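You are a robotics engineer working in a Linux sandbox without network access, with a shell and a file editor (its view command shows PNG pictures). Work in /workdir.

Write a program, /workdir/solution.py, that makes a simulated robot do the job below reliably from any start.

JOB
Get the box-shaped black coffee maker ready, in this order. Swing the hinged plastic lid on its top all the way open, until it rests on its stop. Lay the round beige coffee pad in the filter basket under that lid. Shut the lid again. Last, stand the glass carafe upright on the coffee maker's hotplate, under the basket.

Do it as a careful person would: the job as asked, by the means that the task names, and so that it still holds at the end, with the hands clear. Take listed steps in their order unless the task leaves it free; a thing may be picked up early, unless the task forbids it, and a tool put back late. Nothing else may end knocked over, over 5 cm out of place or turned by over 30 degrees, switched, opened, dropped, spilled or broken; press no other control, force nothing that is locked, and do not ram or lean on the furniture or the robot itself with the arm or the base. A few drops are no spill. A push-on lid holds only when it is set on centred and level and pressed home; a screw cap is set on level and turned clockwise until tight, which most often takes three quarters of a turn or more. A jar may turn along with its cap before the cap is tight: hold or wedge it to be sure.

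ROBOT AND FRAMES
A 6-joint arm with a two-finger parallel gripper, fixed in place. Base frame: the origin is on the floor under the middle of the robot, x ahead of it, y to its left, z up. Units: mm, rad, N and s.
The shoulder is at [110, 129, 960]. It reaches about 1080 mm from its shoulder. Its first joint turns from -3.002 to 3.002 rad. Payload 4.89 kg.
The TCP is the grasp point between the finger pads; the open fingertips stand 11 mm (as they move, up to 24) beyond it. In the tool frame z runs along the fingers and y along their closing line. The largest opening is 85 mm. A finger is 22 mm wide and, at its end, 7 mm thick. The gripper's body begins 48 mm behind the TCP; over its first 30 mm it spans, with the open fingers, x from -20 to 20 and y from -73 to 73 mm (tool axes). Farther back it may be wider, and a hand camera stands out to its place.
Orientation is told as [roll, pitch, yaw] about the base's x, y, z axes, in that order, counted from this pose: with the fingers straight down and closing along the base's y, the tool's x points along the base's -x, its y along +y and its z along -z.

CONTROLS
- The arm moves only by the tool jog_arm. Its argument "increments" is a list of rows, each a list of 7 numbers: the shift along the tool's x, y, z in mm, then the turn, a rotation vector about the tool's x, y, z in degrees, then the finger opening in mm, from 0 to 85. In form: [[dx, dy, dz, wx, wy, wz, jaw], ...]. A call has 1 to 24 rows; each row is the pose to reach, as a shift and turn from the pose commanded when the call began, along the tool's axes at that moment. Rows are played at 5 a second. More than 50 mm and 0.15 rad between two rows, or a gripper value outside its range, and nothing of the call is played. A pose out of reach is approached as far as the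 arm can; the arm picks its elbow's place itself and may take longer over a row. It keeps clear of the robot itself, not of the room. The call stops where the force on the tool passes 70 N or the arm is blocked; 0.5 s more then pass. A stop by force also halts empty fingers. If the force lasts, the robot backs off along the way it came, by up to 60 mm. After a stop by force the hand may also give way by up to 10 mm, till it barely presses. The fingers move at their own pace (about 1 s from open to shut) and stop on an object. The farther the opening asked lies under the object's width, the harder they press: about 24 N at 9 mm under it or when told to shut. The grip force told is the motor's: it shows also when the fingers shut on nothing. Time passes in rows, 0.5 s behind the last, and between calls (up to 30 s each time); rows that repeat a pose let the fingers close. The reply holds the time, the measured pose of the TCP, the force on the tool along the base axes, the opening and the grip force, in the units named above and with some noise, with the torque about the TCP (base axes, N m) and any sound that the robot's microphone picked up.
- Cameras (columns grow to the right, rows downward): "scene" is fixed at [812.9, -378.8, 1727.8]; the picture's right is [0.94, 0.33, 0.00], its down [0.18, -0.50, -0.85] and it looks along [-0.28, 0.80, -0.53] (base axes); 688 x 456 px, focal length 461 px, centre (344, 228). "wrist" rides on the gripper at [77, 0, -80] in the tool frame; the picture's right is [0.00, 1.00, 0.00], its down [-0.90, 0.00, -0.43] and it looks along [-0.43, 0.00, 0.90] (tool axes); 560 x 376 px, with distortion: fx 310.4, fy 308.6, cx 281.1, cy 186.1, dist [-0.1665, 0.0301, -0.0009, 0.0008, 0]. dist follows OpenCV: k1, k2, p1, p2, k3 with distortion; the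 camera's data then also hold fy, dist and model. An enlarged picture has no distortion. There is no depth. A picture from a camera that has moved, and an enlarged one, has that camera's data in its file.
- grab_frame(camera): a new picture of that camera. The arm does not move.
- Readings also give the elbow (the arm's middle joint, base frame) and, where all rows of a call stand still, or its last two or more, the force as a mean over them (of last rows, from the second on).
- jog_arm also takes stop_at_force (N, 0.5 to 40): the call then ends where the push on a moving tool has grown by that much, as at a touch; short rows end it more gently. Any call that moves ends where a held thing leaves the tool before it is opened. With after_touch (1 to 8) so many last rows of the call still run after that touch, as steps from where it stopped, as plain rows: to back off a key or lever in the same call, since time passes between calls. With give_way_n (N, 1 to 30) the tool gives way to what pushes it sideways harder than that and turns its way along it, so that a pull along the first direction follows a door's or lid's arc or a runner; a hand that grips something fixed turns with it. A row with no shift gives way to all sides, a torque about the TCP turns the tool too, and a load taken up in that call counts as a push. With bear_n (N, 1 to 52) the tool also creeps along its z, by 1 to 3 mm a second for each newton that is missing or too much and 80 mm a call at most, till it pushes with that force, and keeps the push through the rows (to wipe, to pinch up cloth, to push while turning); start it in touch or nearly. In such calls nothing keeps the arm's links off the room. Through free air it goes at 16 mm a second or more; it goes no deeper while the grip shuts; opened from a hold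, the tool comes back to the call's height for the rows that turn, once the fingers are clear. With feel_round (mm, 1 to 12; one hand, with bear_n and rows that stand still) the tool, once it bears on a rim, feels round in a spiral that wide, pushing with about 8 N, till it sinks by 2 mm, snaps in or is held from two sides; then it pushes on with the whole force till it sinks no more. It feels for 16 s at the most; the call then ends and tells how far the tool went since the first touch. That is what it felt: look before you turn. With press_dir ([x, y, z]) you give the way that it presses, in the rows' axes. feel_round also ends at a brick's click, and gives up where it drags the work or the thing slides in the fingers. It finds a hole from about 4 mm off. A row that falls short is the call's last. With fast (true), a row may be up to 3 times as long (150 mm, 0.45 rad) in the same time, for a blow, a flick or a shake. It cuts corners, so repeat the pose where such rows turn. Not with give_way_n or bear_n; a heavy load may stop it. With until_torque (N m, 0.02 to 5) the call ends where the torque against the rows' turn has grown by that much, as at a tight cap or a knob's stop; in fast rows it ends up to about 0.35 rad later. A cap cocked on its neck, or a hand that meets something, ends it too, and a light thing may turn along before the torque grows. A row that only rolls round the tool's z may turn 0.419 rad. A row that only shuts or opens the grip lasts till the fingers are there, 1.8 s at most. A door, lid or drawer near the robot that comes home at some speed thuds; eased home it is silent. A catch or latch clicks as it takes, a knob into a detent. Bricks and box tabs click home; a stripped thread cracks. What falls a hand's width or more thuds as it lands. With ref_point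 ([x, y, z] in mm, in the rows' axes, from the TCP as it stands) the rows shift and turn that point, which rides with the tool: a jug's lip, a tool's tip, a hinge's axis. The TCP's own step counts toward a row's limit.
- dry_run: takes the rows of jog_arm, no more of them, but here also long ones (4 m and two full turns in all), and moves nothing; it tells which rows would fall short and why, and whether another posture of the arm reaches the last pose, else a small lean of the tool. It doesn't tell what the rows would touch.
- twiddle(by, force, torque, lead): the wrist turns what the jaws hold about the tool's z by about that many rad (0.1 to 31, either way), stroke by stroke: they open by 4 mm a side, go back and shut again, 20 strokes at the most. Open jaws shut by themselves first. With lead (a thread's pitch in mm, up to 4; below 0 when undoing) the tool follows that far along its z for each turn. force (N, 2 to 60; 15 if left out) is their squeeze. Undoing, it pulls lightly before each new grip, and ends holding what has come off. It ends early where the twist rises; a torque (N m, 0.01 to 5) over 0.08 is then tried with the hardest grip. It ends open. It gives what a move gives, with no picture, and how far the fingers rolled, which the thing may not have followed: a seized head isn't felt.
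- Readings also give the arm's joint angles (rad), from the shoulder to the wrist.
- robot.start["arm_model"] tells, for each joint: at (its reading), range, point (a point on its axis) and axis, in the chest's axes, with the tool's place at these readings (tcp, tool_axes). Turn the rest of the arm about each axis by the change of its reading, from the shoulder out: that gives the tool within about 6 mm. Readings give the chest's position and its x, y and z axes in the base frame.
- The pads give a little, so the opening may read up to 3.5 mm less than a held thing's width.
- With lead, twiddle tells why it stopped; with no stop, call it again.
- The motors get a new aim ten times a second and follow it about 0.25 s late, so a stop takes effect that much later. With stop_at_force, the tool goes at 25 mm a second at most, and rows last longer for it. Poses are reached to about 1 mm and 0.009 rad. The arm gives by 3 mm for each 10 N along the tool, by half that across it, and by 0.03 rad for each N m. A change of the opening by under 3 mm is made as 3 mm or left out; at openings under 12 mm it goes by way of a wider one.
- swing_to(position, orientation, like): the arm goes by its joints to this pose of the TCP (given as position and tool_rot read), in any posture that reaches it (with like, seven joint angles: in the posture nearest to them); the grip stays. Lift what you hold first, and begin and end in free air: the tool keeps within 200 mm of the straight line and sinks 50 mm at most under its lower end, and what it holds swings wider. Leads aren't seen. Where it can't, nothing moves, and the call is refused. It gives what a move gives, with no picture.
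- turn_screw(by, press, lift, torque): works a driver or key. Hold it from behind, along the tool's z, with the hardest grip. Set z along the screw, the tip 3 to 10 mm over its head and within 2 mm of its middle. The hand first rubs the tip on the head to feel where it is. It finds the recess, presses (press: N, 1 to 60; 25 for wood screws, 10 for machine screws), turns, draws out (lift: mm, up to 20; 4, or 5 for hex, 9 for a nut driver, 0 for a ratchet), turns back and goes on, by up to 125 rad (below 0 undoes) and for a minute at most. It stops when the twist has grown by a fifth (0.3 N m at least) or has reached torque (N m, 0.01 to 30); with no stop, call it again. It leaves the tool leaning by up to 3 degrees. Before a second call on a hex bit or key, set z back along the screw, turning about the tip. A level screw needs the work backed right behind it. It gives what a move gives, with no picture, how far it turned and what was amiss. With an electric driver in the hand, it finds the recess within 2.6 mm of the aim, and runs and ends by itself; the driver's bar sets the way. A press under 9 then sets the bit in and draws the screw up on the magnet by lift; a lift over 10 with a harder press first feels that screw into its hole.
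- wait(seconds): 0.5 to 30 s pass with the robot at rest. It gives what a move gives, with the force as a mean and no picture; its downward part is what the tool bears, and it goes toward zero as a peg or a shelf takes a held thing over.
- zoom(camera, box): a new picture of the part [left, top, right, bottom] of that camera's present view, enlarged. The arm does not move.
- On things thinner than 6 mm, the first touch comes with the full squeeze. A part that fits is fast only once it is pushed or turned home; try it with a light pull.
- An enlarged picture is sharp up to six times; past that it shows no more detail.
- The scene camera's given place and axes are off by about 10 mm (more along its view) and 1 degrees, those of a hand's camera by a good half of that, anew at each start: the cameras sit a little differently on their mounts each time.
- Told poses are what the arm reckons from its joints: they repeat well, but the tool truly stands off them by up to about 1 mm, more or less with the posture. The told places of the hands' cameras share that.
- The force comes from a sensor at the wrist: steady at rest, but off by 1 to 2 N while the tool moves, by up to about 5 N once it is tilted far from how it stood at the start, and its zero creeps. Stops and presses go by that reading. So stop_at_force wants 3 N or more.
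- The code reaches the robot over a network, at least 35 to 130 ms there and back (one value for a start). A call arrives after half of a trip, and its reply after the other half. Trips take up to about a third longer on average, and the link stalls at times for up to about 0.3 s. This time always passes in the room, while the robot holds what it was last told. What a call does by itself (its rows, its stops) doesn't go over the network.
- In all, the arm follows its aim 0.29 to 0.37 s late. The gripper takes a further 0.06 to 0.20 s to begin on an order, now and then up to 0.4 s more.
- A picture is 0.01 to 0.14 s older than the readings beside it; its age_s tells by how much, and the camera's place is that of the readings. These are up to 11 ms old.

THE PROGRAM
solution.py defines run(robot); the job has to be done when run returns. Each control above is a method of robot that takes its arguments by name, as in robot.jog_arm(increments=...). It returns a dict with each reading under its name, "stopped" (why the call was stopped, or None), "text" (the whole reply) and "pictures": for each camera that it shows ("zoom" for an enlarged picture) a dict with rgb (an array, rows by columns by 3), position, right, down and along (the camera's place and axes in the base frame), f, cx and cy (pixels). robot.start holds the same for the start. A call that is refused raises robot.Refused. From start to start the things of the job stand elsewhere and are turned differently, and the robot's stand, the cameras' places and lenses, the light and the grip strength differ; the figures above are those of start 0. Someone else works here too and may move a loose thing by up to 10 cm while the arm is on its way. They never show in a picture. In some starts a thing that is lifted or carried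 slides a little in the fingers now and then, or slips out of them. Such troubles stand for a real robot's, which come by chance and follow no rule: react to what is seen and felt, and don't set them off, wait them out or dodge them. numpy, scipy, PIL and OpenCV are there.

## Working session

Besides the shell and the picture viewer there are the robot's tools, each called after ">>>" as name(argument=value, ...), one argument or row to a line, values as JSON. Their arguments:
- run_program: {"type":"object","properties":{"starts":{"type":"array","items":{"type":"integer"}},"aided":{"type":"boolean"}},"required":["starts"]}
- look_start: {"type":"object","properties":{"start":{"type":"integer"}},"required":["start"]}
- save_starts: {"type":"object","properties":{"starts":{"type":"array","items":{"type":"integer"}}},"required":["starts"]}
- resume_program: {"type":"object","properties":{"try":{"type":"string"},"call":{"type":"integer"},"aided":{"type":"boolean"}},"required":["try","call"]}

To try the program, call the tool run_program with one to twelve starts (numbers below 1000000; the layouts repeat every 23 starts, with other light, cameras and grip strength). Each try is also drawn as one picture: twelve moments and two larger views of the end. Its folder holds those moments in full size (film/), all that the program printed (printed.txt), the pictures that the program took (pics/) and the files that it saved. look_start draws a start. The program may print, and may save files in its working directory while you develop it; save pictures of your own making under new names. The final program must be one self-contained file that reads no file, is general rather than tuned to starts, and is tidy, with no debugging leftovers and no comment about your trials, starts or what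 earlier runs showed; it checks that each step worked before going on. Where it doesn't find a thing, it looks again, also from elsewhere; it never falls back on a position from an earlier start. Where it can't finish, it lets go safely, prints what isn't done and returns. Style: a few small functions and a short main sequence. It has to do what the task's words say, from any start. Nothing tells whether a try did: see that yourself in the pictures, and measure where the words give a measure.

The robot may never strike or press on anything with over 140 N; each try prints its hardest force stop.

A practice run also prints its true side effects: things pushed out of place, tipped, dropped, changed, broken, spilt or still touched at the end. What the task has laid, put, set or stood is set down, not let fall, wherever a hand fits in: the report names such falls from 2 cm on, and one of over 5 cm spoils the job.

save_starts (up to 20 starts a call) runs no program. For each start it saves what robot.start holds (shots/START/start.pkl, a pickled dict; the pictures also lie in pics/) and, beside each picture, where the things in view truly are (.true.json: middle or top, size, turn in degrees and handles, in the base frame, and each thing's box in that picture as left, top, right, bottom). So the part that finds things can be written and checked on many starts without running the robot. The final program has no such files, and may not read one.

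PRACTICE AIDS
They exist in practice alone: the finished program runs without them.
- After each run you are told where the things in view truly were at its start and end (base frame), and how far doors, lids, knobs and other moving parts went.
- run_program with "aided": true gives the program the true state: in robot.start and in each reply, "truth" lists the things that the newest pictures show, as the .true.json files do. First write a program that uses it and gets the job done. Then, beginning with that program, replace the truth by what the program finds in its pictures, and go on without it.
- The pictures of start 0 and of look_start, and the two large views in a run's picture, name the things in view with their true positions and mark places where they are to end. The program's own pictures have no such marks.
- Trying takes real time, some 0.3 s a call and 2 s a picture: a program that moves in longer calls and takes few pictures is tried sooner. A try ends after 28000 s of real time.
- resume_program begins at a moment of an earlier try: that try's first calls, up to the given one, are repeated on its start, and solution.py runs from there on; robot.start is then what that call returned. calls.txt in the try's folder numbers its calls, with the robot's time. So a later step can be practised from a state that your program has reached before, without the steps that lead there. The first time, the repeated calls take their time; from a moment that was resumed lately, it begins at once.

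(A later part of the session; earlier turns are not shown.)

View /workdir/runs/034_start108/film.png

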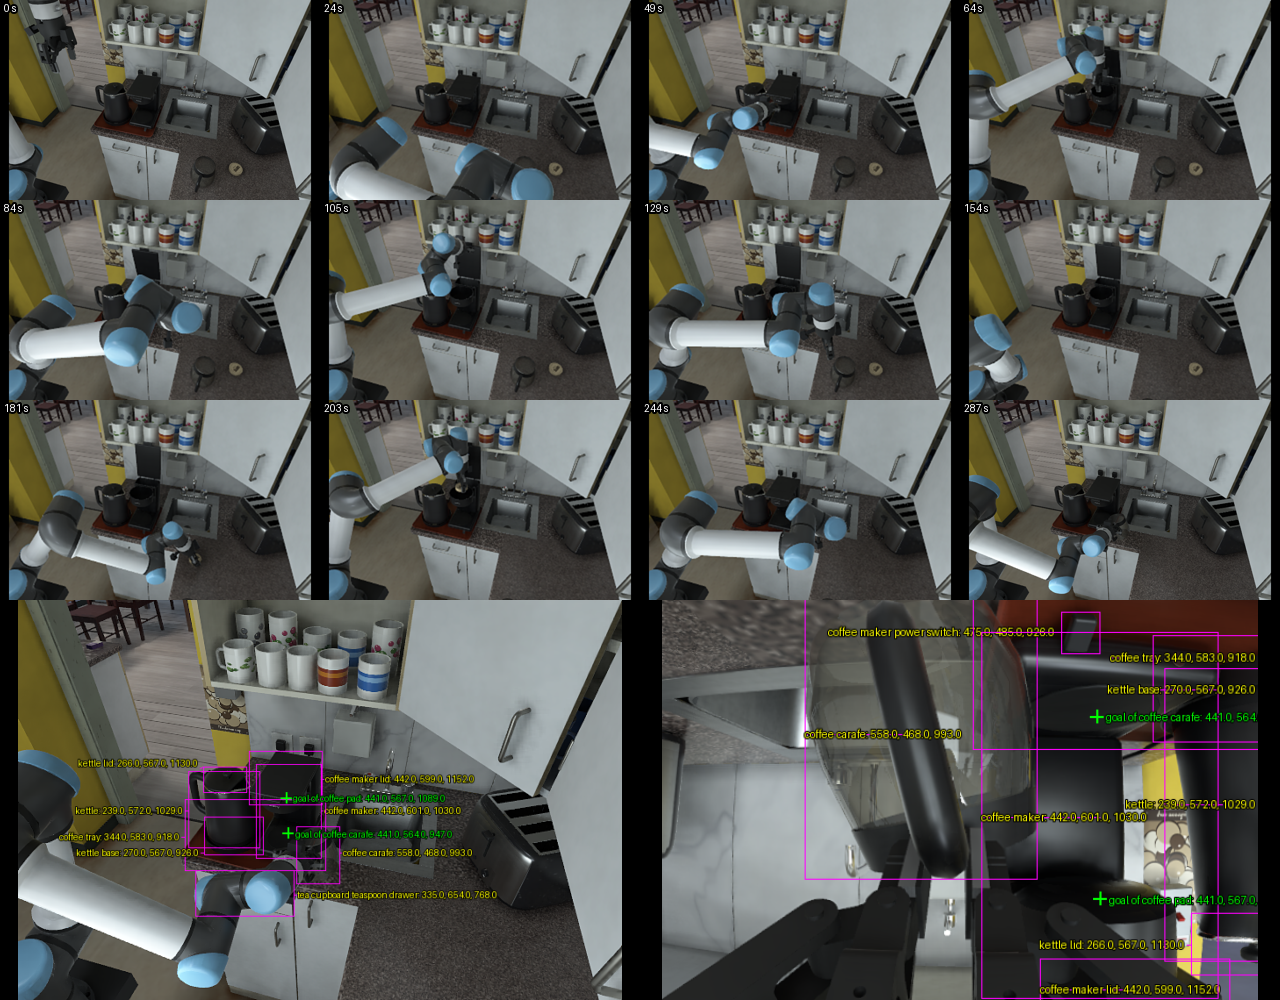

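```bash
cd /workdir && sed -n 150,166p runs/027_start108/calls.txt; echo; sed -n 132,146p runs/027_start116/calls.txt; echo; sed -n 168,186p runs/027_start116/calls.txt; grep -n "held up" -B45 -A25 solution.py | sed -n 1,140p
```

```text
150 271.8 s jog_arm
151 271.9 s grab_frame
152 273.6 s jog_arm
153 273.7 s grab_frame
154 275.6 s jog_arm
155 275.7 s grab_frame
156 277.4 s jog_arm
157 279.5 s jog_arm
158 284.2 s jog_arm
159 287.3 s jog_arm
160 292.4 s jog_arm
161 293.8 s jog_arm
162 295.7 s jog_arm
163 297.4 s jog_arm
164 299.1 s jog_arm
165 302.4 s jog_arm
166 307.9 s jog_arm

132 247.3 s jog_arm
133 247.3 s grab_frame
134 249.1 s jog_arm
135 249.1 s grab_frame
136 250.9 s jog_arm
137 251.0 s grab_frame
138 252.8 s jog_arm
139 254.9 s jog_arm
140 260.4 s jog_arm
141 263.0 s jog_arm
142 268.5 s jog_arm
143 269.4 s jog_arm
144 272.4 s jog_arm
145 274.3 s jog_arm
146 276.0 s jog_arm

168 311.0 s grab_frame
169 312.8 s jog_arm
170 312.9 s grab_frame
171 314.8 s jog_arm
172 314.9 s grab_frame
173 316.5 s jog_arm
174 318.4 s jog_arm
175 324.0 s jog_arm
176 326.7 s jog_arm
177 332.2 s jog_arm
178 333.4 s jog_arm
179 335.6 s jog_arm
180 337.6 s jog_arm
181 339.3 s jog_arm
182 341.2 s jog_arm
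183 346.6 s jog_arm
184 346.7 s grab_frame
185 346.7 s zoom
186 349.9 s jog_arm
991-    """Open the fingers a little and, where there is room, back off along them."""
992-    arm, back = kitchen.arm, drawn_back(kitchen.arm.tool, 60)
993-    arm.set_jaw(max(arm.jaw, arm.opening + 8, 30))
994-    if kitchen.room is not None and arm.in_posture() and clearance(joints_for(back), furniture(kitchen.room))[0] > 5:
995-        arm.follow([back], step=5, touch=8)
996-
997-
998-def still_there(kitchen, thing, place):
999-    seen, share = fit([kitchen.snap()], thing.image, thing.parts, place, thing.freedom, (8, 5, 3, 2))
1000-    return share > 0.4 and apart(seen, place)[0] < 12
1001-
1002-
1003-def take(kitchen, thing, place, grip):
1004-    """Grip a thing, watching on the way in that it stays where it is. Tells whether it is held."""
1005-    arm = kitchen.arm
1006-    arm.jaw = thing.jaws[0]
1007-    kitchen.go(drawn_back(place @ grip, APPROACH))
1008-    for back in (70, 45, 20, 0):
1009-        if not still_there(kitchen, thing, place) or arm.follow([drawn_back(place @ grip, back)], step=5, touch=6):
1010-            return False
1011-    arm.set_jaw(thing.jaws[1])
1012-    return holds(arm, thing)
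1013-
1014-
1015-def set_down(arm, thing, goal):
1016-    """Lower what is held until it stands, let go of it and draw back."""
1017-    arm.follow([raised(goal, -9)], step=1.5, touch=5)
1018-    arm.set_jaw(thing.jaws[2])
1019-    arm.move(drawn_back(arm.tool, APPROACH), step=25)
1020-
1021-
1022-def transfer(kitchen, thing, grip, way):
1023-    """Carry a thing along a way, feeling for the last stretch. Tells whether the thing could be taken.
1024-
1025-    If it meets something, as it does when it has sagged in the fingers, it is put back where it stood.
1026-    """
1027-    arm = kitchen.arm
1028-    if not take(kitchen, thing, way[0], grip):
1029-        let_go(kitchen)
1030-        return False
1031-    del kitchen.places[thing.name]
1032-    path = [T @ grip for T in line(way[:-2], 30, 0.12)]
1033-    try:
1034-        arm.move(*path, step=31)
1035-        if arm.follow([way[-2] @ grip], step=5, touch=5) and apart(arm.tool, way[-1] @ grip)[0] > 27:
1036:            raise Trouble(f"the {thing.name} was held up on its way")
1037-    except Trouble:
1038-        if holds(arm, thing):
1039-            reached = np.argmin([apart(arm.tool, T)[0] for T in path])
1040-            arm.follow([path[reached], *(raised(T, 15) for T in path[reached::-1])])
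1041-            set_down(arm, thing, way[0] @ grip)
1042-        raise
1043-    set_down(arm, thing, way[-1] @ grip)
1044-    kitchen.places[thing.name] = way[-1]
1045-    return True
1046-
1047-
1048-def move_aside(kitchen, thing, place):
1049-    """Try to move a thing to a handier spot on the counter. Tells whether there is a way to."""
1050-    plan = choose(kitchen, thing, place, thing.grips + thing.other_grips, ways_aside(kitchen, thing, place))
1051-    if plan:
1052-        transfer(kitchen, thing, *plan)
1053-    return bool(plan)
1054-
1055-
1056-def bring_home(kitchen, thing):
1057-    """Put a thing into the coffee maker. If the arm cannot do so at once, move it, or what is in its way, first."""
1058-    for _ in range(7):
1059-        place = find(kitchen, thing)
1060-        plan = plan_home(kitchen, thing, place)
1061-        if plan:
```

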